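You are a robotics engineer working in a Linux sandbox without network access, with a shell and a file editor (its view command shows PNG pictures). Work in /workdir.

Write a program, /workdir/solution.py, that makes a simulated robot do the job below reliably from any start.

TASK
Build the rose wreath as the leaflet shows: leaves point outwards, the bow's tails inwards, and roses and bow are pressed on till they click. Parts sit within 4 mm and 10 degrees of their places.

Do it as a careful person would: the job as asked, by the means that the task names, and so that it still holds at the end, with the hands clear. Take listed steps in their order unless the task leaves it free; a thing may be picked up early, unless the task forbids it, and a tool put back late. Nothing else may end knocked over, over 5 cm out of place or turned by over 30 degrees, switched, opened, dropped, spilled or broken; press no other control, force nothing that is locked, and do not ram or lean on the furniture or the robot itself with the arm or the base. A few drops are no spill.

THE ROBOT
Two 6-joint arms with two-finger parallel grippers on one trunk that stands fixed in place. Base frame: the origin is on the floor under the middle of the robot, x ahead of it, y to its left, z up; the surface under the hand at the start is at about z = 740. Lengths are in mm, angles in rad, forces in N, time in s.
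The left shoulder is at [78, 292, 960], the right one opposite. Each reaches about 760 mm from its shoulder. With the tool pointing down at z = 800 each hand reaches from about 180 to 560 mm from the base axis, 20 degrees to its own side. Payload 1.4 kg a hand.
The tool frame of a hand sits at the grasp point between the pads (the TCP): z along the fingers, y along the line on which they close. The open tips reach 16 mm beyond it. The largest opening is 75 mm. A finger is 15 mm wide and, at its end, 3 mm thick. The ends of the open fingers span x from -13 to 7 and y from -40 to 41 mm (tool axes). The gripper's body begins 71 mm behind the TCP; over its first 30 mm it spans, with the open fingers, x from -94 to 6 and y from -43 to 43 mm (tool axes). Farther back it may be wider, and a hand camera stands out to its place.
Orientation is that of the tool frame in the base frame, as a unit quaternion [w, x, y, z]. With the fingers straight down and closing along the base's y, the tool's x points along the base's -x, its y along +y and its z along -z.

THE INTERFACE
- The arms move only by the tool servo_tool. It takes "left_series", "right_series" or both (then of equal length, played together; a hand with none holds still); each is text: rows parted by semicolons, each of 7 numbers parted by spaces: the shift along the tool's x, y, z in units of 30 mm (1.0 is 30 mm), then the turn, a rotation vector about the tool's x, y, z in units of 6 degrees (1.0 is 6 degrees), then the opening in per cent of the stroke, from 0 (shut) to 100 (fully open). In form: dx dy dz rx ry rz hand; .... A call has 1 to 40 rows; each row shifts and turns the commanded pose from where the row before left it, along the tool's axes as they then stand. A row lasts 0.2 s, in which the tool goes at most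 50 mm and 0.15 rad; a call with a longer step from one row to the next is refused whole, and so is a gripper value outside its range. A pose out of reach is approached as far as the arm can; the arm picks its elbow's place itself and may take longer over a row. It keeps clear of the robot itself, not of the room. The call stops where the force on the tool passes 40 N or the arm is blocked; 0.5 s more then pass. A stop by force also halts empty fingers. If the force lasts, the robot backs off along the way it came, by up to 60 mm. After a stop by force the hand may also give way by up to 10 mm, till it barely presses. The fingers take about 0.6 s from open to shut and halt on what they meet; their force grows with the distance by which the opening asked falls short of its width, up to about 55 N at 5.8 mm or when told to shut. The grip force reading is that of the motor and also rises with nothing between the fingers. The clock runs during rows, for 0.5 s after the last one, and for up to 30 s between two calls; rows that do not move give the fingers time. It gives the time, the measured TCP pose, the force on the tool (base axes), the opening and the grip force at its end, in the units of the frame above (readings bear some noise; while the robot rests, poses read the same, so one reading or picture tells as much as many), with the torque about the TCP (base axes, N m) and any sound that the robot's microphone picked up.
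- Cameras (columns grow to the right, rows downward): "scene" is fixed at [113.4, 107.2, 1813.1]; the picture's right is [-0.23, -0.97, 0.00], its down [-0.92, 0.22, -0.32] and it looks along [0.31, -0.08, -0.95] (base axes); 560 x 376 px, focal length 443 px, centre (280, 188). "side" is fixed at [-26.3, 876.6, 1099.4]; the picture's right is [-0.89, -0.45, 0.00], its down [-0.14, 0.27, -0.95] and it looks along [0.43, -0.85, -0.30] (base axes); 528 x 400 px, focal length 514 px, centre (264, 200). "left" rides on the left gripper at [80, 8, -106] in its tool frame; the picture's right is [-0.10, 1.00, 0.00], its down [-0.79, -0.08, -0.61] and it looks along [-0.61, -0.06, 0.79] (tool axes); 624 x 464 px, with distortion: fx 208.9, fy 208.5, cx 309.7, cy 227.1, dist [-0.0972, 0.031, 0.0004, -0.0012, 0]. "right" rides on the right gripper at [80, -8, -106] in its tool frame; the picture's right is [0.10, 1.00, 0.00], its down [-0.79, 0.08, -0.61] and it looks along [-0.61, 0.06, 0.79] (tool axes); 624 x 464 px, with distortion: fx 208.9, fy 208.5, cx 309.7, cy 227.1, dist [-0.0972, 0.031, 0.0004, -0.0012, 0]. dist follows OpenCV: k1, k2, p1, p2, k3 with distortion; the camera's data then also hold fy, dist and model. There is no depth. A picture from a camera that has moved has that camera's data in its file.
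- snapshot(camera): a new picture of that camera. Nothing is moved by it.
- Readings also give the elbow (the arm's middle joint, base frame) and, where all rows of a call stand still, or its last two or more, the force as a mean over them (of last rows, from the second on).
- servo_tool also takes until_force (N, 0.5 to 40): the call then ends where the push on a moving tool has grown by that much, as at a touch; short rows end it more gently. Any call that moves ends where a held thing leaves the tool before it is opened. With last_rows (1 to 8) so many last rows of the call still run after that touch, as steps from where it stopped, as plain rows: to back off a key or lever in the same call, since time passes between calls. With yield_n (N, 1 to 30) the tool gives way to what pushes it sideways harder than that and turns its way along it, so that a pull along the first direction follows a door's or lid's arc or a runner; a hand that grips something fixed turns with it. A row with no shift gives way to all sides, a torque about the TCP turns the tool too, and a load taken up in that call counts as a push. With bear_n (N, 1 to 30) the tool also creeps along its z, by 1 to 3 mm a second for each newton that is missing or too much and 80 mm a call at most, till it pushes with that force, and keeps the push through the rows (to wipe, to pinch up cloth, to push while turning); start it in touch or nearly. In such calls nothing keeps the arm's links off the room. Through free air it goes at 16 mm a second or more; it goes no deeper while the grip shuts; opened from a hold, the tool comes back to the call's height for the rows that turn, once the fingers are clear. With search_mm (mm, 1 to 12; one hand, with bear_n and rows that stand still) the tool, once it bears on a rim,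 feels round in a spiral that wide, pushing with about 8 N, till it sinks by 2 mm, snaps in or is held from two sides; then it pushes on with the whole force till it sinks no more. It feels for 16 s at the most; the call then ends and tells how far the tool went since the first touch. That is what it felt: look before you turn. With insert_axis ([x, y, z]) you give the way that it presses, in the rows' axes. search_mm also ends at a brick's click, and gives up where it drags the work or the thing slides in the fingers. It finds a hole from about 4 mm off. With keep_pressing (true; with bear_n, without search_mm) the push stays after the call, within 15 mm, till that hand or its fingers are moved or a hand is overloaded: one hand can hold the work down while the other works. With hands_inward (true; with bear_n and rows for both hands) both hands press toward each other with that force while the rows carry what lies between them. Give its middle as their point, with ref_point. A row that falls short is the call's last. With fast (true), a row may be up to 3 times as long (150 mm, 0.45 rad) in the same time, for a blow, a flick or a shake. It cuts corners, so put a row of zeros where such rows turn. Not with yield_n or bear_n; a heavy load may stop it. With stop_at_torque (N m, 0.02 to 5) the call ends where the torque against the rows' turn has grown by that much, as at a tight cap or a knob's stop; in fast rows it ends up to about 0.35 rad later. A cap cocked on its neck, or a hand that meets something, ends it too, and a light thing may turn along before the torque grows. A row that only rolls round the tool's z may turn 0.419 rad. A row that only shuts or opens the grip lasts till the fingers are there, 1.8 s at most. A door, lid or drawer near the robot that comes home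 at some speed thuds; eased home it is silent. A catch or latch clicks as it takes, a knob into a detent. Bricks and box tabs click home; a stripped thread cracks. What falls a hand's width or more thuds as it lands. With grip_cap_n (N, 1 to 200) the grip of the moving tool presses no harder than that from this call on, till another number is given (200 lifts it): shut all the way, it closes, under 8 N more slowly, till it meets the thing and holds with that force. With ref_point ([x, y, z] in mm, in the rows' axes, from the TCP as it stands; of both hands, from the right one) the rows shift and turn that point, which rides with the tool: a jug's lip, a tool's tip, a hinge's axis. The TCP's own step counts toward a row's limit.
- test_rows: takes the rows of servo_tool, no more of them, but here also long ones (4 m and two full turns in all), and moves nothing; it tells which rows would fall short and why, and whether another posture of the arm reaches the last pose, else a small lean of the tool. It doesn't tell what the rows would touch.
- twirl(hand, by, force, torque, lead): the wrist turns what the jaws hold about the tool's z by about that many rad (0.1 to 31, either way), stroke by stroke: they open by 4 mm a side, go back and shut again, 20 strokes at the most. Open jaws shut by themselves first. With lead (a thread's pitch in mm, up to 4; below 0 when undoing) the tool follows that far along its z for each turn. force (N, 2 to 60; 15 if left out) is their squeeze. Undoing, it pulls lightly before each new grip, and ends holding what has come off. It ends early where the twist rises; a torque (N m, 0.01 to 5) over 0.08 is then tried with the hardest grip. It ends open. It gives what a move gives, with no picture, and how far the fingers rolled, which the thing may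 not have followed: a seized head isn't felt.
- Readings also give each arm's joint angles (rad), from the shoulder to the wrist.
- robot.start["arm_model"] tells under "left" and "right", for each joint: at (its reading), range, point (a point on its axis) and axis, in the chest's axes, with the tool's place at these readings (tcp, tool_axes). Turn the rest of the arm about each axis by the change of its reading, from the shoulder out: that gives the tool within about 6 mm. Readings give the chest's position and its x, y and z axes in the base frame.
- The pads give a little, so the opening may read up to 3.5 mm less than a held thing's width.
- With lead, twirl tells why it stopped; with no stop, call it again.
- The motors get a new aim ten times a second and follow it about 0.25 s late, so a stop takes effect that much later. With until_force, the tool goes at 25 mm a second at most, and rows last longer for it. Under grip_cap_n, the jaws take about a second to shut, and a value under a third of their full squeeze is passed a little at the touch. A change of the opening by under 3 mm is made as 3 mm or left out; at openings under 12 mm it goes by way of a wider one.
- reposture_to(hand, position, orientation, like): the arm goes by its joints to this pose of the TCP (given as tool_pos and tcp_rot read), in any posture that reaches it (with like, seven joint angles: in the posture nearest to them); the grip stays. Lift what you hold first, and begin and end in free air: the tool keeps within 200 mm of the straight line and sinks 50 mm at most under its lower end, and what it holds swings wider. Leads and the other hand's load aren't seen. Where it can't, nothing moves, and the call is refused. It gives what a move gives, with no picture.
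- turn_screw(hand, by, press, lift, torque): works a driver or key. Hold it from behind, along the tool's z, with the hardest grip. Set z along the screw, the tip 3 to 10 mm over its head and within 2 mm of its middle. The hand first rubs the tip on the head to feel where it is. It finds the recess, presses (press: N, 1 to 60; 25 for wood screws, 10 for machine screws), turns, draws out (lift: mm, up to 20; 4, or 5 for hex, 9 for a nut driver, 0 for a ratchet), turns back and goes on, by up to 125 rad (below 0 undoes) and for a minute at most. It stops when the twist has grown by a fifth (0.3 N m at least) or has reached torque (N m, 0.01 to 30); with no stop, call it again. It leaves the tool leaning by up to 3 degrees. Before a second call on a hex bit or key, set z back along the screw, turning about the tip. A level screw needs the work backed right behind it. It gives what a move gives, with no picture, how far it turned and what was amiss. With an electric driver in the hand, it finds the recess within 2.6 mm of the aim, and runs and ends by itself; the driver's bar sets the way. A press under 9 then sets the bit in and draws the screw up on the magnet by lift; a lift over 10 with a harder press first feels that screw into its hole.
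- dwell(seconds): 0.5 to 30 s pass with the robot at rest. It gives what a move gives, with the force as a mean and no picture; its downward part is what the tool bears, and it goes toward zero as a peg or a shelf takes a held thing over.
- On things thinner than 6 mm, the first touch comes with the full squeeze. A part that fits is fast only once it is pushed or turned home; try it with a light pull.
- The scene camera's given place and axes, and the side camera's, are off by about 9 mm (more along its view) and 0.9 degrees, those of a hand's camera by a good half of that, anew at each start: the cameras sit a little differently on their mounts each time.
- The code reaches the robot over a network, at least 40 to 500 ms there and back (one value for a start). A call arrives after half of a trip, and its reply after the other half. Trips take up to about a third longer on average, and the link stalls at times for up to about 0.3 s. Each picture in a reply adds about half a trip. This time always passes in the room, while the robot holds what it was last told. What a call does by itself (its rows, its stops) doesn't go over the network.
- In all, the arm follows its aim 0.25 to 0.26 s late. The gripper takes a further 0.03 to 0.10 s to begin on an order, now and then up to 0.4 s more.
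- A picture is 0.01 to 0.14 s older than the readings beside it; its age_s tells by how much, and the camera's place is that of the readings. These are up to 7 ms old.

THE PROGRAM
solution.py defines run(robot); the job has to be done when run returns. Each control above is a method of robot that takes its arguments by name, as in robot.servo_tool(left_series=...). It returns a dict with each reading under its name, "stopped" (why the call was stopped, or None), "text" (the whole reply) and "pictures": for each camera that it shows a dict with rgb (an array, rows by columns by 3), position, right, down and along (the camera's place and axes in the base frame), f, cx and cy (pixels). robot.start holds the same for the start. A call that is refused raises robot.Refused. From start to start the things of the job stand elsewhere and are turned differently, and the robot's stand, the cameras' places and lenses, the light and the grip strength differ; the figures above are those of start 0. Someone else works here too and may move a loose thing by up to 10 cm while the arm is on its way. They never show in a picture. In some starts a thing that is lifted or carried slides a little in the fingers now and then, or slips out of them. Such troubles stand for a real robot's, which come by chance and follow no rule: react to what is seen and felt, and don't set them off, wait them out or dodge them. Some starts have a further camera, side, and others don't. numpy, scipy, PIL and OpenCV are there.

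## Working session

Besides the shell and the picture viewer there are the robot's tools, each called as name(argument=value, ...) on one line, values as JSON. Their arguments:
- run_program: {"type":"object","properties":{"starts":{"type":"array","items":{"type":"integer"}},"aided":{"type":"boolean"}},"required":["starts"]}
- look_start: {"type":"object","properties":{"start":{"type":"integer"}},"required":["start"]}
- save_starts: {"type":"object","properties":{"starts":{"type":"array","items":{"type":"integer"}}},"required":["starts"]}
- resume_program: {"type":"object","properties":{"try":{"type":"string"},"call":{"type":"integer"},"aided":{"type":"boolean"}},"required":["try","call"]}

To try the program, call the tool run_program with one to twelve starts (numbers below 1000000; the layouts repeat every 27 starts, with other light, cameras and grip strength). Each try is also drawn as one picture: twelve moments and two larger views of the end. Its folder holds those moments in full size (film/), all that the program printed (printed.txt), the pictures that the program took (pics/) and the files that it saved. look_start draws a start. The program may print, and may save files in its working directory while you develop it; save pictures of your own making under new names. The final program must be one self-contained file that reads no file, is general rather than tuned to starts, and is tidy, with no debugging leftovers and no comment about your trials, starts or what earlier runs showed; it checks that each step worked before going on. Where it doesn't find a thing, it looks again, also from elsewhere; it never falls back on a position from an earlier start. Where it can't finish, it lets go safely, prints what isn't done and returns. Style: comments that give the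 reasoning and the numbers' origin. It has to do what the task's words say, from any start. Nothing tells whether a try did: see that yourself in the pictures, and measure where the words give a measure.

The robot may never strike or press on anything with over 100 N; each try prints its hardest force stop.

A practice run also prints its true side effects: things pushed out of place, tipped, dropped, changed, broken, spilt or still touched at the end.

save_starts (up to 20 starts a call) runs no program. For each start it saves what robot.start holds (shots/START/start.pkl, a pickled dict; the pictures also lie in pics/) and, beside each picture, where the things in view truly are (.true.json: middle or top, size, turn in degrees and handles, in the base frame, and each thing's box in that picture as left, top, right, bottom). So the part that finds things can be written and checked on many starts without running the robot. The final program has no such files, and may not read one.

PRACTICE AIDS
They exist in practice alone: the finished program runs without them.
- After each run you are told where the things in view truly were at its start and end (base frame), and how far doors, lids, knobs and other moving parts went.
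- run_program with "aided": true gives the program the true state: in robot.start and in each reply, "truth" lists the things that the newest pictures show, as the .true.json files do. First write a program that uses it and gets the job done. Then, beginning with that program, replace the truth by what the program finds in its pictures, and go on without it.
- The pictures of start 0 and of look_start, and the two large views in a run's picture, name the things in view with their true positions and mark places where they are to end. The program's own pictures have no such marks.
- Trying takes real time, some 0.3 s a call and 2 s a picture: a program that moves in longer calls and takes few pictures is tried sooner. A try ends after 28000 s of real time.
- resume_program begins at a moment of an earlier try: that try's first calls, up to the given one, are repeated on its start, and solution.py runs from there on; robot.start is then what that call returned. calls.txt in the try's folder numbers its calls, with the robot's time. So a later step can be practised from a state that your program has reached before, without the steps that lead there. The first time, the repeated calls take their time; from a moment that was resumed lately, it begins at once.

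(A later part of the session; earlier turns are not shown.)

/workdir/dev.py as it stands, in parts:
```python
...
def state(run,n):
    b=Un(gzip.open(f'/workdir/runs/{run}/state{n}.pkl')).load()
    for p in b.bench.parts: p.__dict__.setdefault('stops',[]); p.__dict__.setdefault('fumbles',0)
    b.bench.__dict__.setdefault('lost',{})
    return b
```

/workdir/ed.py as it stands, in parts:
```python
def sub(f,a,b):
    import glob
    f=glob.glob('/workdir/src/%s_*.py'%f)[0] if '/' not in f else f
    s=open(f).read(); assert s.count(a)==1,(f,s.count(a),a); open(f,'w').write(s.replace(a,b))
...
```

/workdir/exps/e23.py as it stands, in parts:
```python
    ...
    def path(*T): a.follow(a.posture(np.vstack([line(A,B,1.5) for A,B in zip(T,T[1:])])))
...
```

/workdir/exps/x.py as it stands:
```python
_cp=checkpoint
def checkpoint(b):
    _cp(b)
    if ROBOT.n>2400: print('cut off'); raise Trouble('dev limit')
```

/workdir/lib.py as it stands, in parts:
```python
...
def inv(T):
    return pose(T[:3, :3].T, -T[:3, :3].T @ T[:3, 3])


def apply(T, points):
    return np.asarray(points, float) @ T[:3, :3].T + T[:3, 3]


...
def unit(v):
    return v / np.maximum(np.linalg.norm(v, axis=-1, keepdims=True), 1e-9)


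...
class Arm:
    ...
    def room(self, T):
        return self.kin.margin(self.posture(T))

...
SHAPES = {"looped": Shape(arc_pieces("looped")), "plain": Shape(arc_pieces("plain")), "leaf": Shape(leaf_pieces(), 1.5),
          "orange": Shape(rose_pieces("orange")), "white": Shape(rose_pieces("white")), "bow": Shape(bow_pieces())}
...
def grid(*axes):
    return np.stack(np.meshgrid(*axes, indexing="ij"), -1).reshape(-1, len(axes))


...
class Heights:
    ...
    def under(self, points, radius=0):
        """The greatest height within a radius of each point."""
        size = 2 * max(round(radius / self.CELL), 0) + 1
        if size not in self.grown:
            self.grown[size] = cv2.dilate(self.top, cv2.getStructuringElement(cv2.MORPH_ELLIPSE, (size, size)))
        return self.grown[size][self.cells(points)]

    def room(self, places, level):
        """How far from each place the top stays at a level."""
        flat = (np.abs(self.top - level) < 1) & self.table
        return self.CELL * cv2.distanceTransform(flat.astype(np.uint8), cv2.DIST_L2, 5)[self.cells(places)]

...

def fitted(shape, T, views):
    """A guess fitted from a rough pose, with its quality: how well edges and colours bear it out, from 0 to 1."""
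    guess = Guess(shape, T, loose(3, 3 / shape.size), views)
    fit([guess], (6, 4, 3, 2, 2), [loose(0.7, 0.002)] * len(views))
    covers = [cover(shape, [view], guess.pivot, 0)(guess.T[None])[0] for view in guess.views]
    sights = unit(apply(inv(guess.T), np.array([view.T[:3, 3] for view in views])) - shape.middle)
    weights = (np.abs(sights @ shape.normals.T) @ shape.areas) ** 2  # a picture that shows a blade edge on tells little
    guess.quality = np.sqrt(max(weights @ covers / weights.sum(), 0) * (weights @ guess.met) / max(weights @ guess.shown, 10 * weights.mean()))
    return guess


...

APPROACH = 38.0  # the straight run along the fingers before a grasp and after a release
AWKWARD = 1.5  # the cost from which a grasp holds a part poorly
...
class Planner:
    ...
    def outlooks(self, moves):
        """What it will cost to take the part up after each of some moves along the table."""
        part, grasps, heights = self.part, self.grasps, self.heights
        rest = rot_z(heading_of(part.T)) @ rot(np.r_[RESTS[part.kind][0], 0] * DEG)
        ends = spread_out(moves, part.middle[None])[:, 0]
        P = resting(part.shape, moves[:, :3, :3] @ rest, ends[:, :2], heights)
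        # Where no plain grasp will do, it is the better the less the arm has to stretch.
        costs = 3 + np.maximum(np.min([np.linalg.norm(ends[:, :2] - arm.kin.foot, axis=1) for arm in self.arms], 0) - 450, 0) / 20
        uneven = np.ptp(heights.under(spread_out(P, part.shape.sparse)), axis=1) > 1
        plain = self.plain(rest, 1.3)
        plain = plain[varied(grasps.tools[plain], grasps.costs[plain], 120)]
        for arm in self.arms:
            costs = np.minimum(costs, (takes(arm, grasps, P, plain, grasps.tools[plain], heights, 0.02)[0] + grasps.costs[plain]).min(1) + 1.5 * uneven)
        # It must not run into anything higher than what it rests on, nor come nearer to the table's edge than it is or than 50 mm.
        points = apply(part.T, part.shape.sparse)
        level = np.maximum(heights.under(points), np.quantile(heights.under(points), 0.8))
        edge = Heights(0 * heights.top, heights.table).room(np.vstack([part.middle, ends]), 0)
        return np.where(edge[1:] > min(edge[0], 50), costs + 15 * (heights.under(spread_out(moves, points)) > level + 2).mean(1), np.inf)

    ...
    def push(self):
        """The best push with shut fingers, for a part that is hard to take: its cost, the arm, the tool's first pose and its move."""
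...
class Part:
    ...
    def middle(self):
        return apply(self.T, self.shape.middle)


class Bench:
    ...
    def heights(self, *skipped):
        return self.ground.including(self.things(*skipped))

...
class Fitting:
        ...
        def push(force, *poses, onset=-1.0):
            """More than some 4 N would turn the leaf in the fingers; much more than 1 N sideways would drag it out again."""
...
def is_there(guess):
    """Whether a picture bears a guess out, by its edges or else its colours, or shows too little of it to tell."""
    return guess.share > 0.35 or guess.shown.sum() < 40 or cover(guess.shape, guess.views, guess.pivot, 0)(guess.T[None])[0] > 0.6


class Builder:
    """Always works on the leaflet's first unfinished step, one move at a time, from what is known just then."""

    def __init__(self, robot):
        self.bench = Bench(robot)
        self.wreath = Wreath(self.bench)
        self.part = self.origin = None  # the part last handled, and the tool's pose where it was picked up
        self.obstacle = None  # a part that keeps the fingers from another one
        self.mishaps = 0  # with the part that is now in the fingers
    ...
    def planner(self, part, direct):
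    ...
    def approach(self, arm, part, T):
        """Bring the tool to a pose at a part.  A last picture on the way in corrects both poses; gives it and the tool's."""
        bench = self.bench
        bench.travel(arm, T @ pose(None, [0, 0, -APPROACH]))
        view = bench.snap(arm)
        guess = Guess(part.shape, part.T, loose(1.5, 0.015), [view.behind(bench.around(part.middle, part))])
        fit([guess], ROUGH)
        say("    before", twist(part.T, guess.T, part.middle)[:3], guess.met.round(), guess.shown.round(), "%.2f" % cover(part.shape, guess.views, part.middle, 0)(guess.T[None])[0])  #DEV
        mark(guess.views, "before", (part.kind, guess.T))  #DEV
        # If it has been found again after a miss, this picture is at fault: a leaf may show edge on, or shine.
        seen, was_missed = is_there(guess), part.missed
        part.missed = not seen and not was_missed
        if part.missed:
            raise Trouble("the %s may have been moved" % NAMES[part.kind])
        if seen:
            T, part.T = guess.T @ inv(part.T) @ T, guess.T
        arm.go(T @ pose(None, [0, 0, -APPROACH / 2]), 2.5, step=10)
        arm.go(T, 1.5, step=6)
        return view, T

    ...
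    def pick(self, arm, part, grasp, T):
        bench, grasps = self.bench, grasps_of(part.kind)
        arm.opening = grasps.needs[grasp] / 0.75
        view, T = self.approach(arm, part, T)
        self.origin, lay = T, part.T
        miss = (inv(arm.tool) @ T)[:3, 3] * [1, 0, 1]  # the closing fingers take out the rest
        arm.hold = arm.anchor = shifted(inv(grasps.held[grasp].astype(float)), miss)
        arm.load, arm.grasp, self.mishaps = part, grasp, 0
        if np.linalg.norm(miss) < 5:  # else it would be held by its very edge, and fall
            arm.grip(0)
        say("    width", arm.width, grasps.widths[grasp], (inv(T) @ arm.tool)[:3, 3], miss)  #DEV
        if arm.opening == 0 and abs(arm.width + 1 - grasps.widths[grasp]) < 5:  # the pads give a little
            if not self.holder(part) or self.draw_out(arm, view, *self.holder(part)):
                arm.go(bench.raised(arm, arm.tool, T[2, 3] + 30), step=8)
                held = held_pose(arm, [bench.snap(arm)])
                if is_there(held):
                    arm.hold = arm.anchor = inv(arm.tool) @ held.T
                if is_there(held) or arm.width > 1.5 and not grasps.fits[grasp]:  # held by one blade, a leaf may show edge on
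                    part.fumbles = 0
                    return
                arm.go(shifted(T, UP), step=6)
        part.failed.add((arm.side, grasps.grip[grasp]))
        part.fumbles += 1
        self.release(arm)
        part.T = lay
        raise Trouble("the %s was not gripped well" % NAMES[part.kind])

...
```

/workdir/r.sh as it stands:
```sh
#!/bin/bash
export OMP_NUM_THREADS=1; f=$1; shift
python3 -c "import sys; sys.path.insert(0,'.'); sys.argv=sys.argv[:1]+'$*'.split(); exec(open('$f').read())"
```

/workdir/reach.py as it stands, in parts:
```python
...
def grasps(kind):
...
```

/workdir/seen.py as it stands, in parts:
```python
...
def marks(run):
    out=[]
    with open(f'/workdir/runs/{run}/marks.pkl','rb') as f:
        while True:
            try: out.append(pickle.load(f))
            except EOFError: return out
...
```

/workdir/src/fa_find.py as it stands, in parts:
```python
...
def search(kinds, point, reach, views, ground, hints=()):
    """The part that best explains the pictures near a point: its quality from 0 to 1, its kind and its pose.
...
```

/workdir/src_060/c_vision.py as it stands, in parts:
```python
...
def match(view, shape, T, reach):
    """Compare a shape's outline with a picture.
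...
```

View /workdir/tmp/seen.png

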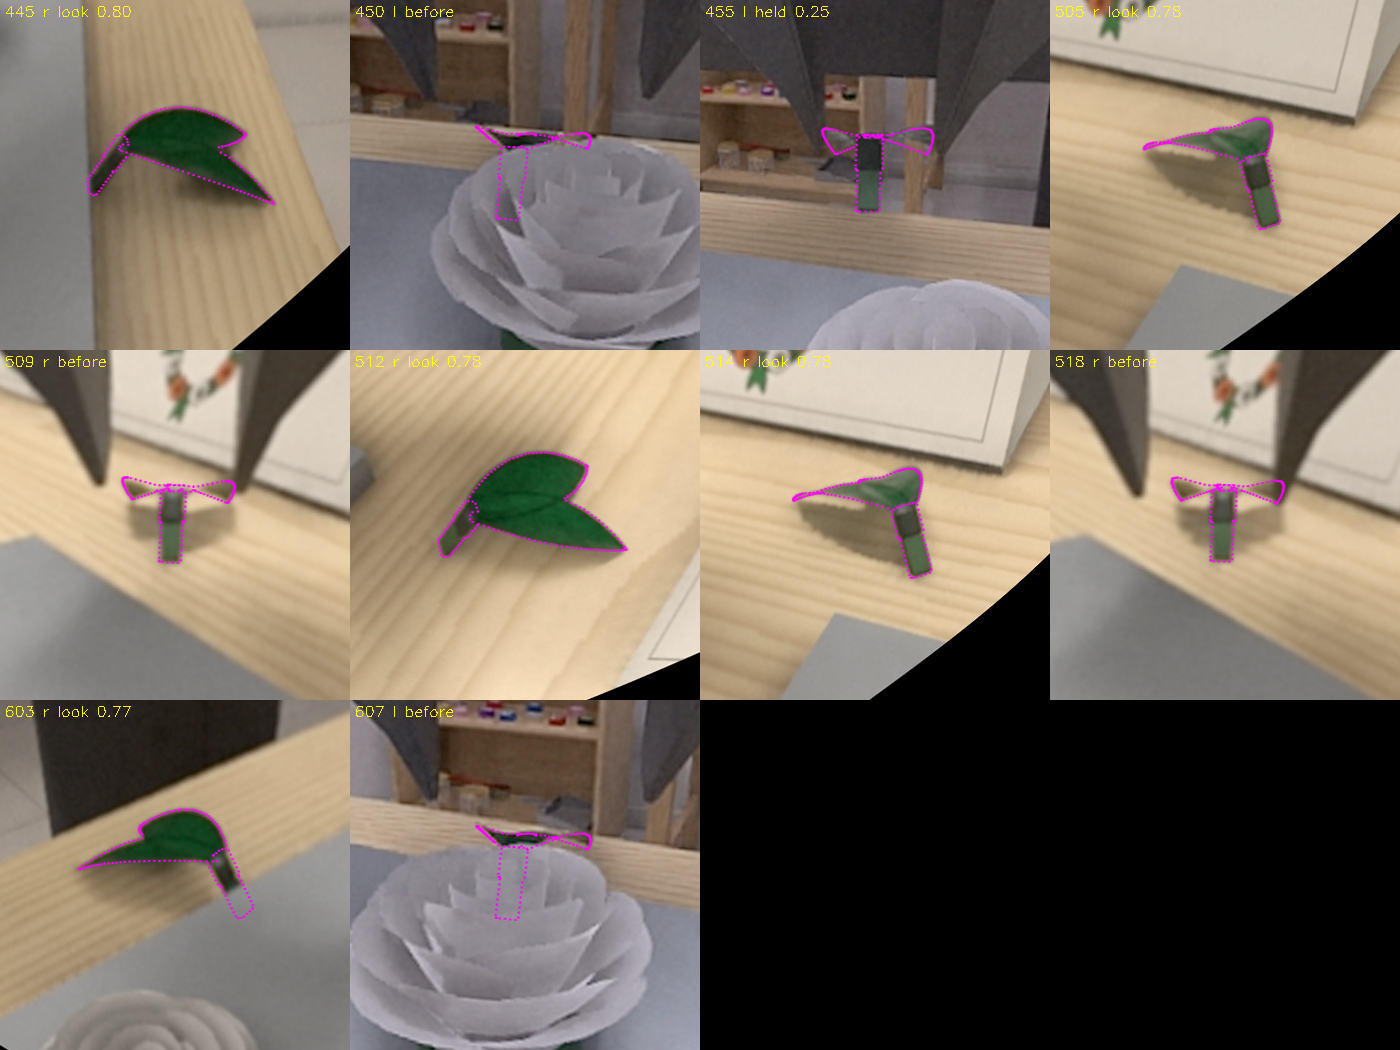

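```bash
cd /workdir && cat src/j_fitting.py | sed -n 1,60p; cat src/f_space.py
```

```text
# ---------------------------------------------------------------- fitting one part

def slip(arm, size):
    """The covariance of a held part's move: it mostly slides between the pads, or turns about the line on which they close."""
    M = freedoms(arm.tool @ pose(None, [0, 0, 8]), apply(arm.tool @ arm.hold, arm.load.shape.middle))
    return M @ loose([size, size / 2, size], np.array([0.03, 0.06, 0.03]) * size) @ M.T


def held_pose(arm, views):
    """The held part's guess; if it is not where it was in the fingers, other poses are tried."""
    shape, expected, best = arm.load.shape, arm.tool @ arm.anchor, None
    for attempt, move in enumerate(RANDOM.multivariate_normal(np.zeros(6), slip(arm, 4.5), 30)):
        T = nudge(expected, move, apply(expected, shape.middle)) if attempt else arm.tool @ arm.hold
        guess = Guess(shape, T, slip(arm, 4 if attempt else 1.5), views, expected=expected)
        fit([guess], ROUGH)
        guess.worth = guess.share * guess.met.sum() * (1 if attempt else 1.25)  # a slip needs clear evidence
        best = max(best or guess, guess, key=lambda each: each.worth)
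        if attempt in (0, 10, 20) and best.best_share > (0.6 if attempt == 0 else 0.5):
            break
    say("    held", attempt, twist(arm.tool @ arm.hold, best.T, apply(best.T, shape.middle)) / ([1] * 3 + [DEG] * 3), best.met.round(), best.shown.round())  #DEV
    mark(views, "held %.2f" % best.share, (arm.load.kind, best.T))  #DEV
    return best


def screened(ways, point, screens):
    """For each direction, whether one of some points stands in the way of seeing a point from there."""
    rays = screens - point
    grazing = np.sqrt(np.maximum((rays ** 2).sum(1) - 4.5 ** 2, 0))  # for a line of sight that passes 4.5 mm beside
    return np.concatenate([(some @ rays.T > grazing).any(1) for some in batches(ways, 300)])


def offsets(count, spacing):
    """Aims for one attempt after another: the middle twice, then a spiral round it."""
    numbers = np.maximum(np.arange(count) - 1, 0)
    return spacing * np.sqrt(numbers)[:, None] * np.c_[np.cos(2.4 * numbers), np.sin(2.4 * numbers), 0 * numbers]


def leaf_tilt(side, share=1.0):
    """A leaf goes in with its blades raised and one side down, so that a corner of its tab leads."""
    return rot_y(-20 * DEG * share) @ rot_x(20 * DEG * share * side)


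class Fitting:
    """Brings a held part into its seat.  The arm can place it to a millimetre or so, which the fits only just allow;
    so both cameras measure it against the ring before each attempt, and its depth afterwards tells whether it went in."""

    def __init__(self, wreath, arm, seat):
        self.wreath, self.bench, self.arm, self.seat = wreath, wreath.bench, arm, seat
        self.part, self.witness = arm.load, None

    @property
    def now(self):
        return self.arm.tool @ self.arm.hold

    def go(self, T, within=None, step=4.0, touching=False):
        self.arm.go(T @ inv(self.arm.hold), within, step, touching)

    def arrive(self, T, points, later, force=0):
        """Carry the part to a pose over its seat, and have the other hand's camera watch some points of it from the side.

# ---------------------------------------------------------------- room to move

def stack(R, p):
    """Poses from stacks of rotations and places."""
    T = np.zeros(np.broadcast_shapes(np.shape(R)[:-2], np.shape(p)[:-1]) + (4, 4))
    T[..., :3, :3], T[..., :3, 3], T[..., 3, 3] = R, p, 1
    return T


def spread_out(T, points):
    """The same points carried by each pose of a stack."""
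    return points.astype(np.float32) @ T[:, :3, :3].transpose(0, 2, 1).astype(np.float32) + T[:, None, :3, 3].astype(np.float32)


def grid(*axes):
    return np.stack(np.meshgrid(*axes, indexing="ij"), -1).reshape(-1, len(axes))


def batches(items, size):
    return np.array_split(items, len(items) // size + 1)


def finger_back(z):
    """The tool's x at a finger's sloping back; its straight front is at 7 and its end at z = 16."""
    return np.interp(z, [-64, -45, -20, 4, 16], [-94.5, -56.5, -34.5, -13.5, -7])


def finger_points(depths, spacing):
    """Points on both faces of both fingers of a shut gripper."""
    return np.array([[x, side * y, z] for z in depths for side in (-1, 1)
                     for x in np.linspace(finger_back(z), 7, int((7 - finger_back(z)) / spacing) + 2)
                     for y in (0.01, np.interp(z, [-64, -45, -20, 4, 16], [24, 21, 8, 4.5, 3]))])


TIPS = finger_points((16, 12, 7, 1, -5, -11), 5)
PLATES = finger_points((-21, -33, -45, -55, -64), 14)
BODY = np.vstack([grid(np.linspace(-94, 6, 8), np.linspace(-45, 45, 7), [-72]),  # the rail
                  *(circle(radius, z, 14, (-44, 0)) for radius, z in ((45, -95), (32, -115), (50, -138), (62, -160), (62, -195))),
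                  grid(np.linspace(0, 70, 6), [0], [-111]),  # the camera's rod, and its cube of 24 mm
                  grid([-12, 12], [-20, 0, 20], [-12, 12]) @ rot_y(-0.66).T + [87.3, 0, -115.5]])
WRIST = np.array([-44.0, 0, -166])  # a motor stands out from here, away from the robot
# Balls that hold a hand, for keeping the two arms apart: x, y, z and radius.
BALLS = np.array([[0, 0, 0, 42], [-25, 0, -42, 62], [-44, 0, -85, 70], [*WRIST, 70], [35, 0, -111, 25], [87, 0, -115, 28]])


def arm_balls(arm, q):
    tool, joints, axes = arm.kin.chain(q)
    joints[1:4] -= np.outer((joints[1:4] - joints[0]) @ axes[1], axes[1])
    across = np.cross(UP, unit(joints[3] - joints[0]))
    over = unit(np.cross(joints[3] - joints[2], across))  # the forearm runs above the line of its joints
    motor = apply(tool, WRIST) + 65 * unit(np.cross(tool[:3, 2], across))
    links = np.vstack([np.linspace(joints[1], joints[2], 5), np.linspace(joints[2], joints[3], 6) + 25 * over, joints[3], motor])
    return np.vstack([apply(tool, BALLS[:, :3]), links]), np.r_[BALLS[:, 3], np.full(len(links), 52)]


def apart(first, second):
    """The gap between two sets of balls."""
    return (np.linalg.norm(first[0][:, None] - second[0], axis=2) - first[1][:, None] - second[1]).min()


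class Heights:
    """The height of whatever stands on each spot of the table."""

    CELL, CORNER, SIZE = 2.0, np.array([60.0, -820.0]), np.array([450, 820])

    def __init__(self, top=None, table=None):
        if top is None:
            top = np.full(self.SIZE, TABLE, np.float32)
            top[:54] = 888  # the arms keep clear of the robot's own bar, which test_rows shows to end at x = 168
        self.top, self.table = top, table  # the second tells which spots belong to the work space on the table
        self.grown = {}

    def cells(self, points):
        return tuple(np.clip(((points[..., i] - self.CORNER[i]) / self.CELL + 0.5).astype(int), 0, self.SIZE[i] - 1) for i in (0, 1))

    def within(self, point, radius):
        return np.linalg.norm(np.moveaxis(np.indices(self.SIZE), 0, 2) * self.CELL + self.CORNER - point[:2], axis=2) < radius

    def including(self, things):
        top = self.top.copy()
        for shape, T in things:
            points = apply(T, shape.surface)
            np.maximum.at(top, self.cells(points), points[:, 2])
        return Heights(np.maximum(top, cv2.medianBlur(top, 3)), self.table)

    def under(self, points, radius=0):
        """The greatest height within a radius of each point."""
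        size = 2 * max(round(radius / self.CELL), 0) + 1
        if size not in self.grown:
            self.grown[size] = cv2.dilate(self.top, cv2.getStructuringElement(cv2.MORPH_ELLIPSE, (size, size)))
        return self.grown[size][self.cells(points)]

    def room(self, places, level):
        """How far from each place the top stays at a level."""
        flat = (np.abs(self.top - level) < 1) & self.table
        return self.CELL * cv2.distanceTransform(flat.astype(np.uint8), cv2.DIST_L2, 5)[self.cells(places)]

    def clears(self, T, points, beside, above, widths=None):
        """For each pose, whether these points keep their distances; widths opens points on the fingers."""
        world = spread_out(T, points)
        if widths is not None:
            world += np.sign(points[:, 1:2]).astype(np.float32) * (T[:, None, :3, 1] * np.reshape(widths, (-1, 1, 1)) / 2).astype(np.float32)
        return (world[..., 2] - self.under(world, beside)).min(1, initial=np.inf) > above

    def free(self, T, widths, beside=0, above=0):
        """For each tool pose, whether the hand touches nothing; the distances add to the least ones."""
        motor = spread_out(T, WRIST[None])[:, 0] + 60 * unit([1, 0, 0] - T[:, :3, 2] * T[:, :1, 2])
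        widths, free = np.broadcast_to(widths, len(T)), motor[:, 2] - self.under(motor, 56) > 45
        for points, side, top, opens in ((TIPS, 2, 1, True), (BODY, 8, 4, False), (PLATES, 8, 3, True)):
            free[free] = self.clears(T[free], points, side + beside, top + above, widths[free] if opens else None)
        return free
```

```bash
cd /workdir && cat > tmp/edge.py <<'EOF'
import glob,re,pickle,os
from seen import *
sh=SHAPES['leaf']; rows=[]
for d in sorted(glob.glob('/workdir/runs/0[56][06-9]_start*')):
    run=os.path.basename(d)
    if run[:3]<'056' or not os.path.exists(d+'/marks.pkl'): continue
    log=open(d+'/log.txt').read().split('\n')
    for l in marks(run):
        if not l['items'] or l['items'][0][0]!='leaf' or l['tag'][:4] not in('befo','held'): continue
        T=l['items'][0][1]; s=unit(apply(inv(T),l['T'][:3,3][None])[0]-sh.middle); f=np.abs(sh.normals@s)@sh.areas/sh.areas.sum()
        idx=[i for i,x in enumerate(log) if re.match(r'\s*%d\s+%s'%(l['call'],l['tag'][:4]),x)]
        if not idx: continue
        m=re.findall(r'\[\s*([\d. ]+)\]',log[idx[0]]); 
        try: met,shown=[sum(float(x) for x in y.split()) for y in m[-2:]]
        except: continue
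        if len(m[-1].split())>1: continue
        nxt=' '.join(log[idx[0]+1:idx[0]+4]); sb=re.search('SETBACK the leaf (may have|was not gr)',nxt)
        rows.append((f,met/max(shown,1),shown,run,l['call'],l['tag'][:4],sb[1] if sb else ''))
pickle.dump(rows,open('tmp/edge.pkl','wb'))
print(len(rows))
for r in sorted(rows):
    if r[1]<0.36 and r[2]>=40: print('%.2f %.2f %.0f %s %d %s %s'%r)
EOF
export OMP_NUM_THREADS=1; ./r.sh tmp/edge.py; sed -n '/^class Guess/,/^def fit/p' src/c_vision.py
```

```text
1209
0.18 0.13 407 057_start48 727 befo may have
0.19 0.16 292 057_start28 725 befo may have
0.20 0.26 265 058_start78 404 befo may have
0.21 0.26 262 058_start78 601 befo 
0.23 0.25 229 058_start78 635 befo may have
0.24 0.25 227 059_start83 710 befo 
0.24 0.00 61 058_start78 818 held 
0.24 0.31 155 059_start87 449 befo may have
0.24 0.34 187 058_start45 425 befo may have
0.24 0.26 231 059_start83 691 befo may have
0.24 0.24 156 059_start87 457 befo 
0.24 0.33 126 058_start69 733 befo 
0.24 0.32 140 060_start96 509 befo may have
0.24 0.28 149 058_start69 724 befo may have
0.24 0.32 132 060_start96 518 befo was not gr
0.24 0.24 203 057_start31 487 befo may have
0.25 0.12 187 058_start34 534 held 
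0.25 0.26 205 059_start85 632 befo may have
0.25 0.35 187 058_start45 433 befo 
0.25 0.25 196 060_start96 455 held was not gr
0.25 0.33 153 059_start85 973 befo may have
0.25 0.28 183 057_start42 482 befo may have
0.25 0.27 174 060_start96 709 befo may have
0.25 0.30 149 059_start85 981 befo 
0.25 0.29 190 057_start42 493 befo 
0.25 0.19 91 057_start28 669 held 
0.25 0.34 172 057_start27 361 befo may have
0.25 0.34 148 056_start4 898 befo 
0.25 0.31 161 056_start4 890 befo may have
0.25 0.25 185 060_start100 503 befo may have
0.25 0.29 184 058_start47 344 befo 
0.25 0.35 201 060_start96 763 held 
0.25 0.36 195 057_start28 664 befo 
0.25 0.34 169 059_start81 480 befo may have
0.25 0.31 189 060_start86 358 befo may have
0.25 0.18 169 060_start88 719 befo may have
0.25 0.31 169 057_start27 369 befo 
0.25 0.16 170 060_start88 727 befo 
0.25 0.28 202 060_start99 616 befo 
0.26 0.30 186 057_start28 655 befo may have
0.26 0.30 201 056_start19 475 befo may have
0.26 0.28 183 060_start100 511 befo 
0.26 0.35 160 056_start5 377 befo may have
0.26 0.31 202 056_start19 483 befo 
0.26 0.32 174 060_start86 366 befo 
0.26 0.32 184 060_start88 859 befo may have
0.26 0.27 172 057_start42 613 befo may have
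0.26 0.32 151 059_start85 943 befo may have
0.26 0.33 165 059_start81 488 befo 
0.26 0.35 182 060_start96 756 befo 
0.26 0.28 175 057_start42 623 befo 
0.26 0.32 126 056_start10 784 held 
0.26 0.23 196 059_start91 627 befo 
0.26 0.36 238 056_start2 531 befo 
0.26 0.24 194 059_start91 619 befo may have
0.26 0.35 181 060_start88 867 befo 
0.26 0.34 134 057_start42 650 befo may have
0.26 0.00 77 059_start91 679 befo may have
0.26 0.31 127 056_start10 816 held 
0.26 0.30 142 057_start42 422 befo may have
0.26 0.31 139 056_start10 756 held 
0.26 0.30 253 059_start83 527 befo may have
0.26 0.28 211 060_start99 486 befo may have
0.26 0.30 252 059_start83 535 befo 
0.26 0.31 229 057_start28 778 befo 
0.26 0.35 138 056_start4 1064 befo may have
0.26 0.33 139 056_start4 1325 befo may have
0.26 0.34 159 058_start47 336 befo may have
0.26 0.32 122 056_start10 849 held 
0.27 0.33 235 060_start102 423 befo may have
0.27 0.25 252 057_start28 772 befo may have
0.27 0.15 123 059_start91 636 held 
0.27 0.00 91 059_start91 689 befo 
0.27 0.35 156 056_start5 385 befo 
0.27 0.24 197 057_start37 601 befo may have
0.27 0.22 198 057_start37 611 befo 
0.27 0.07 153 056_start10 697 held 
0.27 0.31 245 058_start75 625 befo may have
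0.27 0.23 103 056_start10 723 held 
0.28 0.30 202 060_start102 431 befo 
0.28 0.14 198 056_start10 806 befo 
0.28 0.25 181 056_start19 502 held 
0.28 0.36 241 057_start37 630 befo 
0.28 0.35 227 056_start21 1016 befo may have
0.28 0.05 103 057_start37 616 held 
0.28 0.29 156 056_start10 691 befo 
0.28 0.19 207 056_start10 836 befo 
0.28 0.27 206 056_start10 741 befo may have
0.28 0.23 199 056_start10 747 befo 
0.29 0.30 171 057_start36 410 befo may have
0.29 0.12 198 056_start10 770 befo may have
0.29 0.21 204 056_start10 830 befo may have
0.29 0.29 155 056_start10 680 befo may have
0.29 0.00 53 058_start75 464 held 
0.29 0.22 200 056_start10 776 befo 
0.29 0.33 202 056_start10 800 befo may have
0.29 0.32 204 056_start10 865 befo may have
0.29 0.19 79 056_start2 618 held 
0.30 0.36 174 057_start36 420 befo 
0.30 0.18 84 056_start21 743 held 
0.30 0.36 219 057_start48 380 befo 
0.30 0.20 100 056_start21 842 held 
0.30 0.00 55 057_start31 502 held 
0.30 0.20 94 056_start21 722 held 
0.30 0.19 95 056_start6 476 held 
0.30 0.26 103 056_start21 775 held 
0.31 0.19 89 056_start21 822 held 
0.31 0.19 103 056_start21 892 held 
0.31 0.19 84 056_start21 802 held 
0.31 0.31 94 056_start21 411 held 
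0.31 0.27 91 056_start21 1075 held 
0.31 0.07 74 056_start21 441 held 
0.31 0.13 76 056_start21 700 held 
0.31 0.22 89 056_start21 461 held 
0.31 0.23 95 056_start21 867 held 
0.31 0.16 86 057_start48 773 held 
0.32 0.34 83 059_start85 903 held was not gr
0.32 0.34 177 060_start96 744 befo may have
0.32 0.00 78 058_start75 843 held 
0.33 0.31 179 059_start90 443 befo may have
0.33 0.30 181 059_start90 451 befo 
0.34 0.20 186 058_start34 524 befo 
0.34 0.25 181 058_start34 516 befo may have
0.34 0.31 181 060_start96 700 befo may have
0.43 0.00 144 057_start43 822 befo was not gr
0.44 0.00 148 057_start43 806 befo may have
class Guess:
    """A shape's pose while it is being fitted, with the covariance of its move about a pivot away from the expected pose."""

    def __init__(self, shape, T, spread, views=(), pivot=None, trust=None, expected=None):
        self.shape, self.T, self.stiffness = shape, T, np.linalg.inv(spread)
        self.expected = T if expected is None else expected
        self.pivot = apply(T, shape.middle) if pivot is None else pivot
        self.views, self.trust = [copy.copy(view) for view in views], trust
        self.met, self.shown = np.zeros((2, len(views)))  # outline in each picture, in pixels: on an edge, and in all

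    @property
    def surprise(self):
        """How far it lies from the expected pose, in standard deviations."""
        move = twist(self.expected, self.T, self.pivot)
        return np.sqrt(move @ self.stiffness @ move)

    @property
    def share(self):
        return self.met.sum() / max(self.shown.sum(), 10)

    @property
    def best_share(self):
        """The same in the picture that shows the most of it; others may show it edge on, or against its own colour."""
        return self.met.max() / max(self.shown[self.met.argmax()], 10)


def fit(guesses, reaches, doubts=(), ties=()):
```

```bash
cd /workdir && cat > tmp/e.py <<'EOF'
from ed import *
sub('fa','''def fitted(shape, T, views):''','''def facing(guess):
    """For each of its pictures, how squarely a guess's surface faces the camera: from 0, all edge on, to 1."""
    shape = guess.shape
    sights = unit(apply(inv(guess.T), np.array([view.T[:3, 3] for view in guess.views])) - shape.middle)
    return np.abs(sights @ shape.normals.T) @ shape.areas / shape.areas.sum()


def fitted(shape, T, views):''')
sub('fa','''    sights = unit(apply(inv(guess.T), np.array([view.T[:3, 3] for view in views])) - shape.middle)
    weights = (np.abs(sights @ shape.normals.T) @ shape.areas) ** 2  # a picture''','''    weights = facing(guess) ** 2  # a picture''')
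sub('k','''class Builder:''','''def edge_on(guess):
    """Whether a picture shows a leaf with its blades edge on: only its stem, a quarter of the outline, can then be matched."""
    return guess.shape is SHAPES["leaf"] and guess.share > 0.2 and facing(guess).max() < 0.35


class Builder:''')
sub('k','''        # If it has been found again after a miss, this picture is at fault: a leaf may show edge on, or shine.
        seen, was_missed = is_there(guess), part.missed
        part.missed = not seen and not was_missed
''','''        # If it has been found again after a miss, this picture is at fault: it may shine, or lie before its own colour.
        seen = is_there(guess)
        part.missed = not (seen or edge_on(guess) or part.missed)
''')
sub('k','''                if is_there(held) or arm.width > 1.5 and not grasps.fits[grasp]:  # held by one blade, a leaf may show edge on
''','''                if is_there(held) or arm.width > 1.5 and (edge_on(held) or not grasps.fits[grasp]):  # a finger may hide most of it
''')
sub('g','''        # Where no plain grasp will do, it is the better the less the arm has to stretch.
        costs = 3 + np.maximum(np.min([np.linalg.norm(ends[:, :2] - arm.kin.foot, axis=1) for arm in self.arms], 0) - 450, 0) / 20
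''','''        # Where no plain grasp will do, it is the better the less the arm has to stretch, and the nearer it is to open space.
        feet, places = [arm.kin.foot for arm in self.arms], part.middle[:2] + grid(*[np.arange(-200, 201, 10)] * 2)
        roomy = places[(heights.room(places, heights.under(part.middle)) > 42) & (cdist(places, feet).min(1) < 540)]
        costs = 3 + np.maximum(cdist(ends[:, :2], feet).min(1) - 450, 0) / 20 + cdist(ends[:, :2], roomy).min(1, initial=200) / 40 * ROOMY
''')
sub('g','APPROACH = 38.0','ROOMY = 1\nAPPROACH = 38.0')
EOF
./r.sh tmp/e.py; python3 build.py exps/dev.py exps/x.py; cat t_.py; cat > tmp/pp.py <<'EOF'
import sys,re,glob,os,time
from t_ import *
import lib
cases=[]
for d in sorted(glob.glob('/workdir/runs/0[56][089]_start*')):
    run=os.path.basename(d)
    if run[:3]<'058': continue
    last=None
    for l in open(d+'/log.txt'):
        m=re.match(r'\s*(\d+) FETCH (\w+) \[(.*?)\]',l)
        if m: last=m
        if re.match(r'\s*\d+\s+push \d',l): cases.append((run,int(last[1]),last[2],[float(x) for x in last[3].split()],l.strip()))
print(len(cases))
for c in cases: print(c[0],c[1],c[2],c[3],c[4][:90])
EOF
./r.sh tmp/pp.py
```

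```text
from why import *
import time
def show(run,n,xy):
    b=state(run,n) if n else last_state(run); p=min([p for p in b.bench.parts if not p.seat],key=lambda p:np.linalg.norm(p.middle[:2]-xy))
    for a in b.bench.arms: a.load=None
    b.obstacle=None
    ways,pl=b.planner(p,True); t=time.time(); cost,arm,g,T=pl.plan(); G=pl.grasps; more=''
    if arm:
        c,_,U,seat=pl.deliver(arm,np.array([g]),G.held[[g]],np.zeros(1)); P=U@inv(G.held[g].astype(float)); more='%s g%d/%.1f lean %.0f -> %s %s yaw %.0f tilt %.0f'%(arm.side,G.grip[g],G.costs[g],180-tilt_of(T)/DEG,seat,P[:3,3].round(),heading_of(P)/DEG,tilt_of(P)/DEG)
    print(run,n,p.kind,p.middle.round(),'T%.0f yaw %.0f'%(tilt_of(p.T)/DEG,heading_of(p.T)/DEG),'seats',sorted({w[0].quarter for w in ways}),'spots',len(pl.spots),'%.1f (%.1fs)'%(cost,time.time()-t),more or why(b,p))
    return b,p,pl
if __name__=='__main__':
    for a in (('051_start7',1021,[556,-234]),('051_start7',1049,[556,-234]),('051_start7',1164,[378,-49]),('051_start7',1280,[688,-129]),('051_start5',0,[577,-96]),('051_start4',0,[735,-133])): show(*a)
79
058_start34 446 leaf [637.7, -189.2, 741.5] 451   push 5.3 instead of inf right [ 654.6 -211.3  746.8] [12.1 21.9  0. ] [ 0.5  0.5 -0.
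058_start34 476 leaf [644.8, -179.2, 741.6] 481   push 4.6 instead of inf right [ 665.3 -199.3  746.3] [ 7.8 23.8  0. ] [ 0.6  0.1 -0.
058_start34 651 leaf [642.6, -109.4, 742.0] 656   push 3.0 instead of 10.9 right [ 649.9 -148.8  745.9] [14.2 63.4  0. ] [ 0.6  0.2 -0
058_start49 331 leaf [260.4, -441.9, 741.9] 336   push 1.2 instead of inf right [ 288.5 -453.7  741.6] [-42.1 -35.4   0. ] [-0.  0. -1
058_start49 352 leaf [235.3, -462.5, 741.6] 357   push 1.7 instead of inf right [ 215.1 -418.2  744.3] [ 41.1 -50.4   0. ] [-0.3 -0.3 
058_start50 556 leaf [611.4, -296.9, 742.5] 567   push 2.4 instead of 13.0 right [ 626.8 -330.8  742.5] [11.2 64.   0. ] [ 0.3  0.  -0
058_start53 149 looped [647.0, 62.6, 750.5] 153   push 4.1 instead of inf left [672.1 136.8 745.9] [ -8.3 -64.5   0. ] [ 0.6 -0.2 -0.8
058_start69 457 leaf [212.4, -137.5, 741.3] 464   push 3.8 instead of 10.0 right [ 181.2 -141.7  743.7] [ 32.2 -13.6   0. ] [-0.4  0.1
058_start69 481 leaf [220.5, -140.5, 741.2] 488   push 3.3 instead of inf right [ 197.6 -163.2  744.2] [ 17.2 -18.1   0. ] [-0.3  0.3 
058_start69 505 leaf [229.9, -160.5, 741.1] 510   push 3.6 instead of inf right [ 206.1 -190.3  744.2] [24.6 -4.6  0. ] [-0.3  0.3 -0.
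058_start69 559 leaf [235.9, -166.6, 741.2] 564   push 3.7 instead of inf left [ 240.7 -206.4  745. ] [-9.3 33.7  0. ] [-0.3 -0.4 -0.9
058_start75 473 leaf [424.7, 409.3, 766.3] 478   push 1.5 instead of 10.9 left [419.9 447.1 755.6] [ 17.7 -30.2   0. ] [-0. -0. -1.]
058_start75 496 leaf [432.3, 392.3, 764.7] 501   push 1.4 instead of 10.9 left [451.8 427.  755.7] [-28.5  -9.3   0. ] [-0. -0. -1.]
058_start75 518 leaf [421.2, 389.4, 764.3] 527   push 1.6 instead of 10.3 left [460.8 390.  756.1] [-34.7   4.6   0. ] [-0.2 -0.  -1.
058_start75 545 leaf [413.1, 386.7, 763.5] 549   push 1.5 instead of 10.5 left [421.2 423.  755.6] [-26.4 -14.2   0. ] [-0. -0. -1.]
058_start75 587 leaf [587.7, 132.7, 750.3] 598   push 2.4 instead of 10.4 left [609.4 114.1 745.2] [-54.2  35.8   0. ] [ 0.4  0.3 -0.
058_start75 801 leaf [587.7, 133.0, 749.2] 807   push 2.6 instead of 10.5 left [625.5 138.  745. ] [-53.7  26.8   0. ] [ 0.4  0.3 -0.
058_start78 392 leaf [551.6, 183.4, 751.5] 396   push 1.5 instead of 10.4 left [580.  154.5 742. ] [-17.7  30.2   0. ] [ 0.1 -0.  -1.
058_start78 587 leaf [551.3, 183.4, 750.5] 593   push 1.8 instead of 10.7 left [578.9 154.8 742. ] [-15.   31.6   0. ] [ 0.1 -0.  -1.
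058_start78 614 leaf [544.0, 199.8, 749.0] 626   push 1.6 instead of 10.1 left [565.5 196.4 742.3] [-20.8 -28.2   0. ] [ 0.1 -0.  -1.
058_start78 635 leaf [532.1, 176.9, 749.8] 648   push 1.7 instead of 10.1 left [569.9 190.3 742.3] [-34.6  -5.3   0. ] [ 0.1 -0.  -1.
058_start78 671 leaf [514.7, 175.6, 749.3] 684   push 1.4 instead of 13.0 left [521.1 192.1 741.6] [ 19.6 -29.    0. ] [-0.  0. -1.]
058_start78 705 leaf [539.8, 136.2, 750.1] 717   push 1.6 instead of 12.9 left [573.7 143.5 745.2] [-58.5 -28.4   0. ] [ 0.2 -0.5 -0.
058_start78 771 leaf [467.5, -43.3, 765.4] 776   push 1.7 instead of 10.4 right [486.3 -13.2 756.3] [-22.  -27.2   0. ] [ 0.1  0.1 -1
059_start82 131 plain [609.8, 333.5, 764.4] 135   push 5.2 instead of 12.9 left [588.6 322.1 756.5] [65.   0.6  0. ] [ 0.3  0.  -0.9]
059_start82 658 leaf [235.1, 30.4, 771.3] 669   push 5.4 instead of 5.9 left [208.2  57.6 745.2] [ 16.8 -30.7   0. ] [-0.2 -0.5 -0.9
059_start83 550 leaf [544.5, -195.9, 764.5] 554   push 1.7 instead of 14.7 right [ 576.5 -183.6  756. ] [-30.5 -25.9   0. ] [ 0.1  0. 
059_start83 608 leaf [465.6, 333.1, 776.0] 613   push 1.4 instead of 10.1 left [448.9 315.  755.7] [26.3 23.   0. ] [-0. -0. -1.]
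059_start83 655 leaf [485.5, 213.2, 751.3] 659   push 1.4 instead of 12.9 left [516.1 238.6 742.6] [-26.6 -22.8   0. ] [ 0.1 -0.  -1.
059_start83 679 leaf [472.4, 201.1, 749.1] 684   push 1.3 instead of 12.9 left [493.6 199.2 742. ] [-31.7  14.8   0. ] [ 0.1 -0.  -1.
059_start83 691 leaf [457.9, 219.6, 750.9] 702   push 1.4 instead of 12.9 left [492.3 199.6 742. ] [-26.1  23.4   0. ] [ 0.1 -0.  -1.
059_start83 720 leaf [447.2, 231.0, 749.6] 725   push 1.8 instead of 10.6 left [478.9 245.8 742.1] [-28.1  10.6   0. ] [-0.2  0.  -1.
059_start83 743 leaf [439.5, 244.2, 750.2] 748   push 2.0 instead of 10.6 left [422.8 270.3 744.6] [ -8.1 -34.1   0. ] [ 0.2  0.4 -0.
059_start85 186 plain [651.7, 374.2, 765.2] 191   push 6.0 instead of inf left [623.6 326.3 757. ] [64.8  4.5  0. ] [ 0.5  0.1 -0.9]
059_start85 598 leaf [733.8, -121.2, 744.6] 603   push 12.2 instead of inf right [ 765.5 -131.5  746.1] [-48.3  43.5   0. ] [ 0.8  0.2
059_start85 620 leaf [703.3, -92.6, 740.7] 625   push 4.3 instead of 14.2 right [692.3 -71.4 747.2] [-22.1 -50.4   0. ] [ 0.7  0.2 -0
059_start85 722 leaf [597.8, -116.3, 743.3] 728   push 2.8 instead of inf right [588.2 -90.2 742.5] [ 11.  -33.2   0. ] [ 0.3  0.1 -0.
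059_start85 751 leaf [610.6, -136.3, 762.1] 761   push 3.7 instead of 25.7 right [ 650.  -132.5  745.9] [-26.8  59.2   0. ] [ 0.3  0.5
059_start85 906 leaf [709.7, -99.8, 741.9] 911   push 13.0 instead of 15.0 right [ 753.  -110.1  745.4] [-37.5  53.1   0. ] [ 0.5  0.
059_start85 943 leaf [694.7, -68.1, 742.3] 948   push 6.1 instead of 15.0 right [728.7 -54.2 745.4] [-59.7 -25.7   0. ] [ 0.5  0.6 -0
059_start87 633 leaf [493.8, -23.7, 741.7] 638   push 2.0 instead of 12.1 right [460.5 -37.9 742. ] [40.8 28.9  0. ] [ 0.1  0.1 -1. ]
059_start91 575 leaf [216.3, -172.7, 749.5] 582   push 5.4 instead of 21.7 right [ 220.5 -202.3  745. ] [16.1 19.1  0. ] [-0.   0.5 -0
059_start91 584 leaf [215.7, -172.7, 749.1] 588   push 4.6 instead of 21.7 right [ 220.8 -204.   745. ] [16.8 24.9  0. ] [-0.   0.5 -0
059_start91 643 leaf [388.0, -275.3, 765.1] 647   push 1.6 instead of 10.8 right [ 380.1 -311.7  755.7] [11.  33.2  0. ] [-0. -0. -1.]
060_start100 369 leaf [648.9, -363.0, 741.2] 374   push 2.3 instead of 10.0 right [ 634.  -397.4  745.2] [-16.8  52.4   0. ] [ 0.5 -0. 
060_start100 391 leaf [637.7, -329.7, 743.9] 403   push 2.8 instead of inf right [ 623.4 -385.1  745.9] [53.5 12.6  0. ] [ 0.4 -0.4 -0.
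060_start82 141 plain [610.1, 334.7, 764.1] 145   push 5.3 instead of 13.3 left [588.1 313.1 757.2] [ 62.7 -17.2   0. ] [ 0.3  0.  -0.
060_start86 437 leaf [585.3, -241.8, 741.0] 442   push 4.2 instead of inf right [ 598.3 -269.5  745.2] [10.3 22.8  0. ] [ 0.5  0.1 -0.
060_start86 459 leaf [585.4, -240.4, 741.4] 464   push 3.1 instead of inf right [ 593.6 -267.8  744.9] [25.2 43.2  0. ] [ 0.5  0.1 -0.
060_start86 512 leaf [591.9, -213.3, 741.3] 517   push 2.6 instead of inf right [ 599.6 -239.   745.2] [23.4 18.8  0. ] [ 0.5  0.1 -0.
060_start86 543 leaf [594.3, -207.4, 741.5] 548   push 3.6 instead of inf right [ 597.9 -236.   745.2] [21.8 50.5  0. ] [ 0.5  0.1 -0.
060_start86 721 leaf [584.5, -211.7, 741.4] 726   push 3.6 instead of inf right [ 596.3 -235.6  745.9] [27.8 47.5  0. ] [ 0.4  0.5 -0.
060_start86 768 leaf [612.1, -175.9, 740.8] 772   push 2.3 instead of inf right [ 635.7 -183.5  743. ] [34.6 55.   0. ] [ 0.5  0.1 -0.
060_start86 799 leaf [648.7, -125.1, 755.7] 803   push 2.5 instead of inf right [ 648.3 -154.5  743. ] [24.9 24.6  0. ] [ 0.5  0.1 -0.
060_start86 826 leaf [662.9, -110.3, 755.4] 830   push 2.8 instead of inf right [ 686.4 -123.9  744.8] [-16.9  52.3   0. ] [ 0.6  0.2 
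060_start88 631 leaf [637.4, -190.9, 741.0] 636   push 6.1 instead of inf right [ 649.3 -210.6  744.9] [12.  21.9  0. ] [ 0.5  0.1 -0.
060_start88 664 leaf [638.8, -187.4, 740.3] 669   push 4.6 instead of inf right [ 655.6 -210.8  746.8] [13.7 20.9  0. ] [ 0.5  0.5 -0.
060_start88 686 leaf [644.2, -179.9, 742.1] 691   push 4.4 instead of inf right [ 635.5 -215.5  742.5] [23.3 18.9  0. ] [ 0.3  0.1 -0.
060_start94 205 plain [678.2, 262.4, 759.2] 210   push 6.8 instead of inf left [678.7 338.7 745.9] [ 17.9 -62.5   0. ] [ 0.6 -0.  -0.8
060_start94 238 plain [689.4, 213.7, 760.4] 243   push 9.2 instead of inf left [684.  138.9 761.2] [-16.4  62.9   0. ] [ 0.7  0.3 -0.6
060_start96 409 leaf [211.9, -138.9, 741.3] 414   push 3.6 instead of inf right [ 182.5 -113.   743. ] [ 15.4 -31.4   0. ] [-0.4  0.1 
060_start96 570 leaf [226.3, -157.5, 741.3] 575   push 3.9 instead of 9.9 left [ 195.5 -172.6  743.7] [ 20.7 -14.    0. ] [-0.3 -0.3 -
060_start96 620 leaf [227.3, -160.3, 741.1] 626   push 3.9 instead of 9.8 right [ 199.4 -178.7  744.2] [ 21.6 -12.5   0. ] [-0.3  0.3 
060_start96 643 leaf [235.6, -165.5, 741.0] 649   push 4.4 instead of inf right [ 229.9 -202.1  744.2] [11.8 33.   0. ] [-0.3  0.3 -0.
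060_start96 665 leaf [237.1, -154.3, 741.0] 672   push 4.4 instead of inf right [ 227.1 -177.1  744.5] [12.  32.9  0. ] [-0.3  0.3 -0.
060_start96 687 leaf [235.5, -135.2, 741.2] 692   push 5.9 instead of inf left [ 207.7 -138.5  745.9] [ 12.3 -21.7   0. ] [-0.2 -0.6 -
060_start96 709 leaf [571.7, -22.6, 742.1] 714   push 2.4 instead of 9.7 right [561.3 -48.5 743.2] [-35.7  41.8   0. ] [ 0.3  0.2 -0.
060_start96 832 leaf [238.4, -132.3, 740.4] 837   push 5.9 instead of inf right [ 238.3 -170.5  742.6] [ 7.9 34.1  0. ] [ 0.1  0.1 -1.
060_start96 884 leaf [239.8, -129.4, 742.1] 889   push 5.8 instead of inf right [ 220.8 -158.4  744.2] [-6.3 24.2  0. ] [-0.3  0.3 -0.
060_start96 946 leaf [231.3, -114.7, 741.8] 950   push 4.4 instead of inf right [ 205.7 -137.5  744.8] [-1.5 25.   0. ] [-0.4  0.1 -0.
060_start96 1002 leaf [234.3, -97.7, 741.0] 1007   push 5.1 instead of inf left [ 202.  -103.2  744.4] [ 14.1 -20.7   0. ] [-0.3 -0.3 
060_start96 1033 leaf [238.4, -102.4, 741.6] 1037   push 5.8 instead of inf right [ 212.7 -127.2  744.8] [-2.6 24.9  0. ] [-0.4  0.1 -0
060_start96 1061 leaf [239.6, -89.1, 741.0] 1065   push 5.3 instead of inf right [ 236.2 -122.2  745.9] [ 7.6 34.2  0. ] [-0.   0.6 -0
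060_start96 1084 leaf [239.3, -86.3, 741.9] 1088   push 5.0 instead of inf right [ 214.7 -111.3  744.6] [-4.4 24.6  0. ] [-0.4  0.1 -0
060_start96 1113 leaf [236.3, -68.3, 740.9] 1117   push 5.0 instead of inf right [210.7 -92.6 744.8] [-2.  24.9  0. ] [-0.4  0.1 -0.9]
060_start96 1139 leaf [235.7, -54.1, 741.8] 1143   push 3.3 instead of inf right [234.  -92.3 744.5] [ 0.4 65.   0. ] [-0.3  0.2 -0.9]
060_start97 487 leaf [559.8, -104.2, 744.2] 492   push 3.5 instead of inf left [570.8 -67.9 746.3] [-27.6 -11.8   0. ] [ 0.5 -0.4 -0.8
060_start97 515 leaf [547.8, -108.3, 746.4] 521   push 3.4 instead of inf right [570.8 -69.5 745.9] [-27.3 -12.5   0. ] [ 0.6 -0.2 -0.
060_start97 542 leaf [545.1, -109.6, 745.4] 547   push 3.3 instead of inf right [ 577.4 -133.7  743.8] [17.2 62.7  0. ] [ 0.3  0.1 -0.
```

```bash
cd /workdir && cat > tmp/pp.py <<'EOF'
import sys,re,glob,os,time
from t_ import *
import lib
cases=[('060_start96',409,[211,-139]),('060_start96',570,[226,-157]),('060_start96',643,[235,-165]),('060_start96',832,[238,-132]),('060_start96',1002,[234,-97]),('060_start96',1061,[239,-89]),('060_start96',1113,[236,-68]),
('060_start86',437,[585,-241]),('060_start86',512,[591,-213]),('060_start86',768,[612,-175]),('060_start88',631,[637,-190]),('060_start88',686,[644,-180]),('060_start97',487,[559,-104]),('060_start100',369,[648,-363]),('059_start85',598,[733,-121]),('059_start85',906,[709,-99]),('060_start94',205,[678,262]),('060_start82',141,[610,334])]
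for run,n,xy in cases:
    b=state(run,n); p=min([p for p in b.bench.parts if not p.seat],key=lambda p:np.linalg.norm(p.middle[:2]-xy)); b.obstacle=None
    out=[]
    for r in (0,1):
        lib.ROOMY=r
        for m in list(sys.modules.values()):
            if hasattr(m,'ROOMY'): m.ROOMY=r
        pl=b.planner(p,True)[1]; c,arm,T,move=pl.push(); out.append('%.1f %s %s'%(c,arm and arm.side[0],None if move is None else move[:2].round()))
    print(run,n,p.middle[:2].round(),'boards',b.bench.calibration.boards[:,:2].round().ravel(),' | '.join(out),flush=True)
EOF
export OMP_NUM_THREADS=1; time ./r.sh tmp/pp.py
```

```text
060_start96 409 [ 212. -139.] boards [ 352.  355.  383. -158.] 3.5 r [ 13. -32.] | 3.5 r [ 13. -32.]
060_start96 570 [ 226. -158.] boards [ 352.  355.  384. -158.] 3.3 l [ 17. -18.] | 3.3 l [ 17. -18.]
060_start96 643 [ 236. -165.] boards [ 352.  355.  384. -158.] 4.0 r [ 14. -20.] | 4.0 r [ 14. -20.]
060_start96 832 [ 238. -132.] boards [ 352.  355.  384. -158.] 5.9 l [ 12. -22.] | 5.9 l [ 12. -22.]
060_start96 1002 [234. -98.] boards [ 352.  355.  384. -158.] 5.4 l [ 14. -21.] | 5.4 r [-5. 35.]
060_start96 1061 [240. -89.] boards [ 353.  355.  384. -158.] 5.4 r [-4. 25.] | 5.4 r [-4. 25.]
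060_start96 1113 [236. -68.] boards [ 353.  355.  384. -158.] 5.1 r [-1. 25.] | 5.1 r [-1. 25.]
060_start86 437 [ 585. -242.] boards [ 449.  384.  438. -213.] 4.0 r [10. 23.] | 4.0 r [10. 23.]
060_start86 512 [ 592. -213.] boards [ 449.  384.  438. -213.] 2.2 r [22. 21.] | 2.2 r [22. 21.]
060_start86 768 [ 612. -176.] boards [ 449.  384.  438. -213.] 2.4 r [-15.  58.] | 2.4 r [-15.  58.]
060_start88 631 [ 637. -191.] boards [ 515.  361.  493. -222.] 4.8 r [27. 48.] | 4.8 r [27. 48.]
060_start88 686 [ 644. -180.] boards [ 515.  361.  494. -222.] 4.1 r [21. 21.] | 4.1 r [21. 21.]
060_start97 487 [ 560. -104.] boards [ 420.  322.  426. -210.] 3.7 r [-30. -18.] | 3.7 r [-30. -18.]
060_start100 369 [ 649. -363.] boards [ 446.  338.  430. -261.] 2.4 r [-10.  59.] | 2.4 r [-10.  59.]
059_start85 598 [ 734. -121.] boards [ 524.  298.  528. -306.] 17.5 r [11. 28.] | 22.5 r [11. 28.]
059_start85 906 [ 710. -100.] boards [ 525.  298.  528. -307.] 10.9 r [-53.  37.] | 13.3 r [-53.  37.]
060_start94 205 [678. 262.] boards [ 532.  243.  528. -268.] 6.2 l [ 32. -57.] | 6.2 l [ 32. -57.]
060_start82 141 [610. 335.] boards [ 472.  378.  479. -222.] 5.3 l [ 51. -31.] | 5.3 l [ 51. -31.]
real	1m17.681s
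user	1m14.100s
sys	0m3.521s
```

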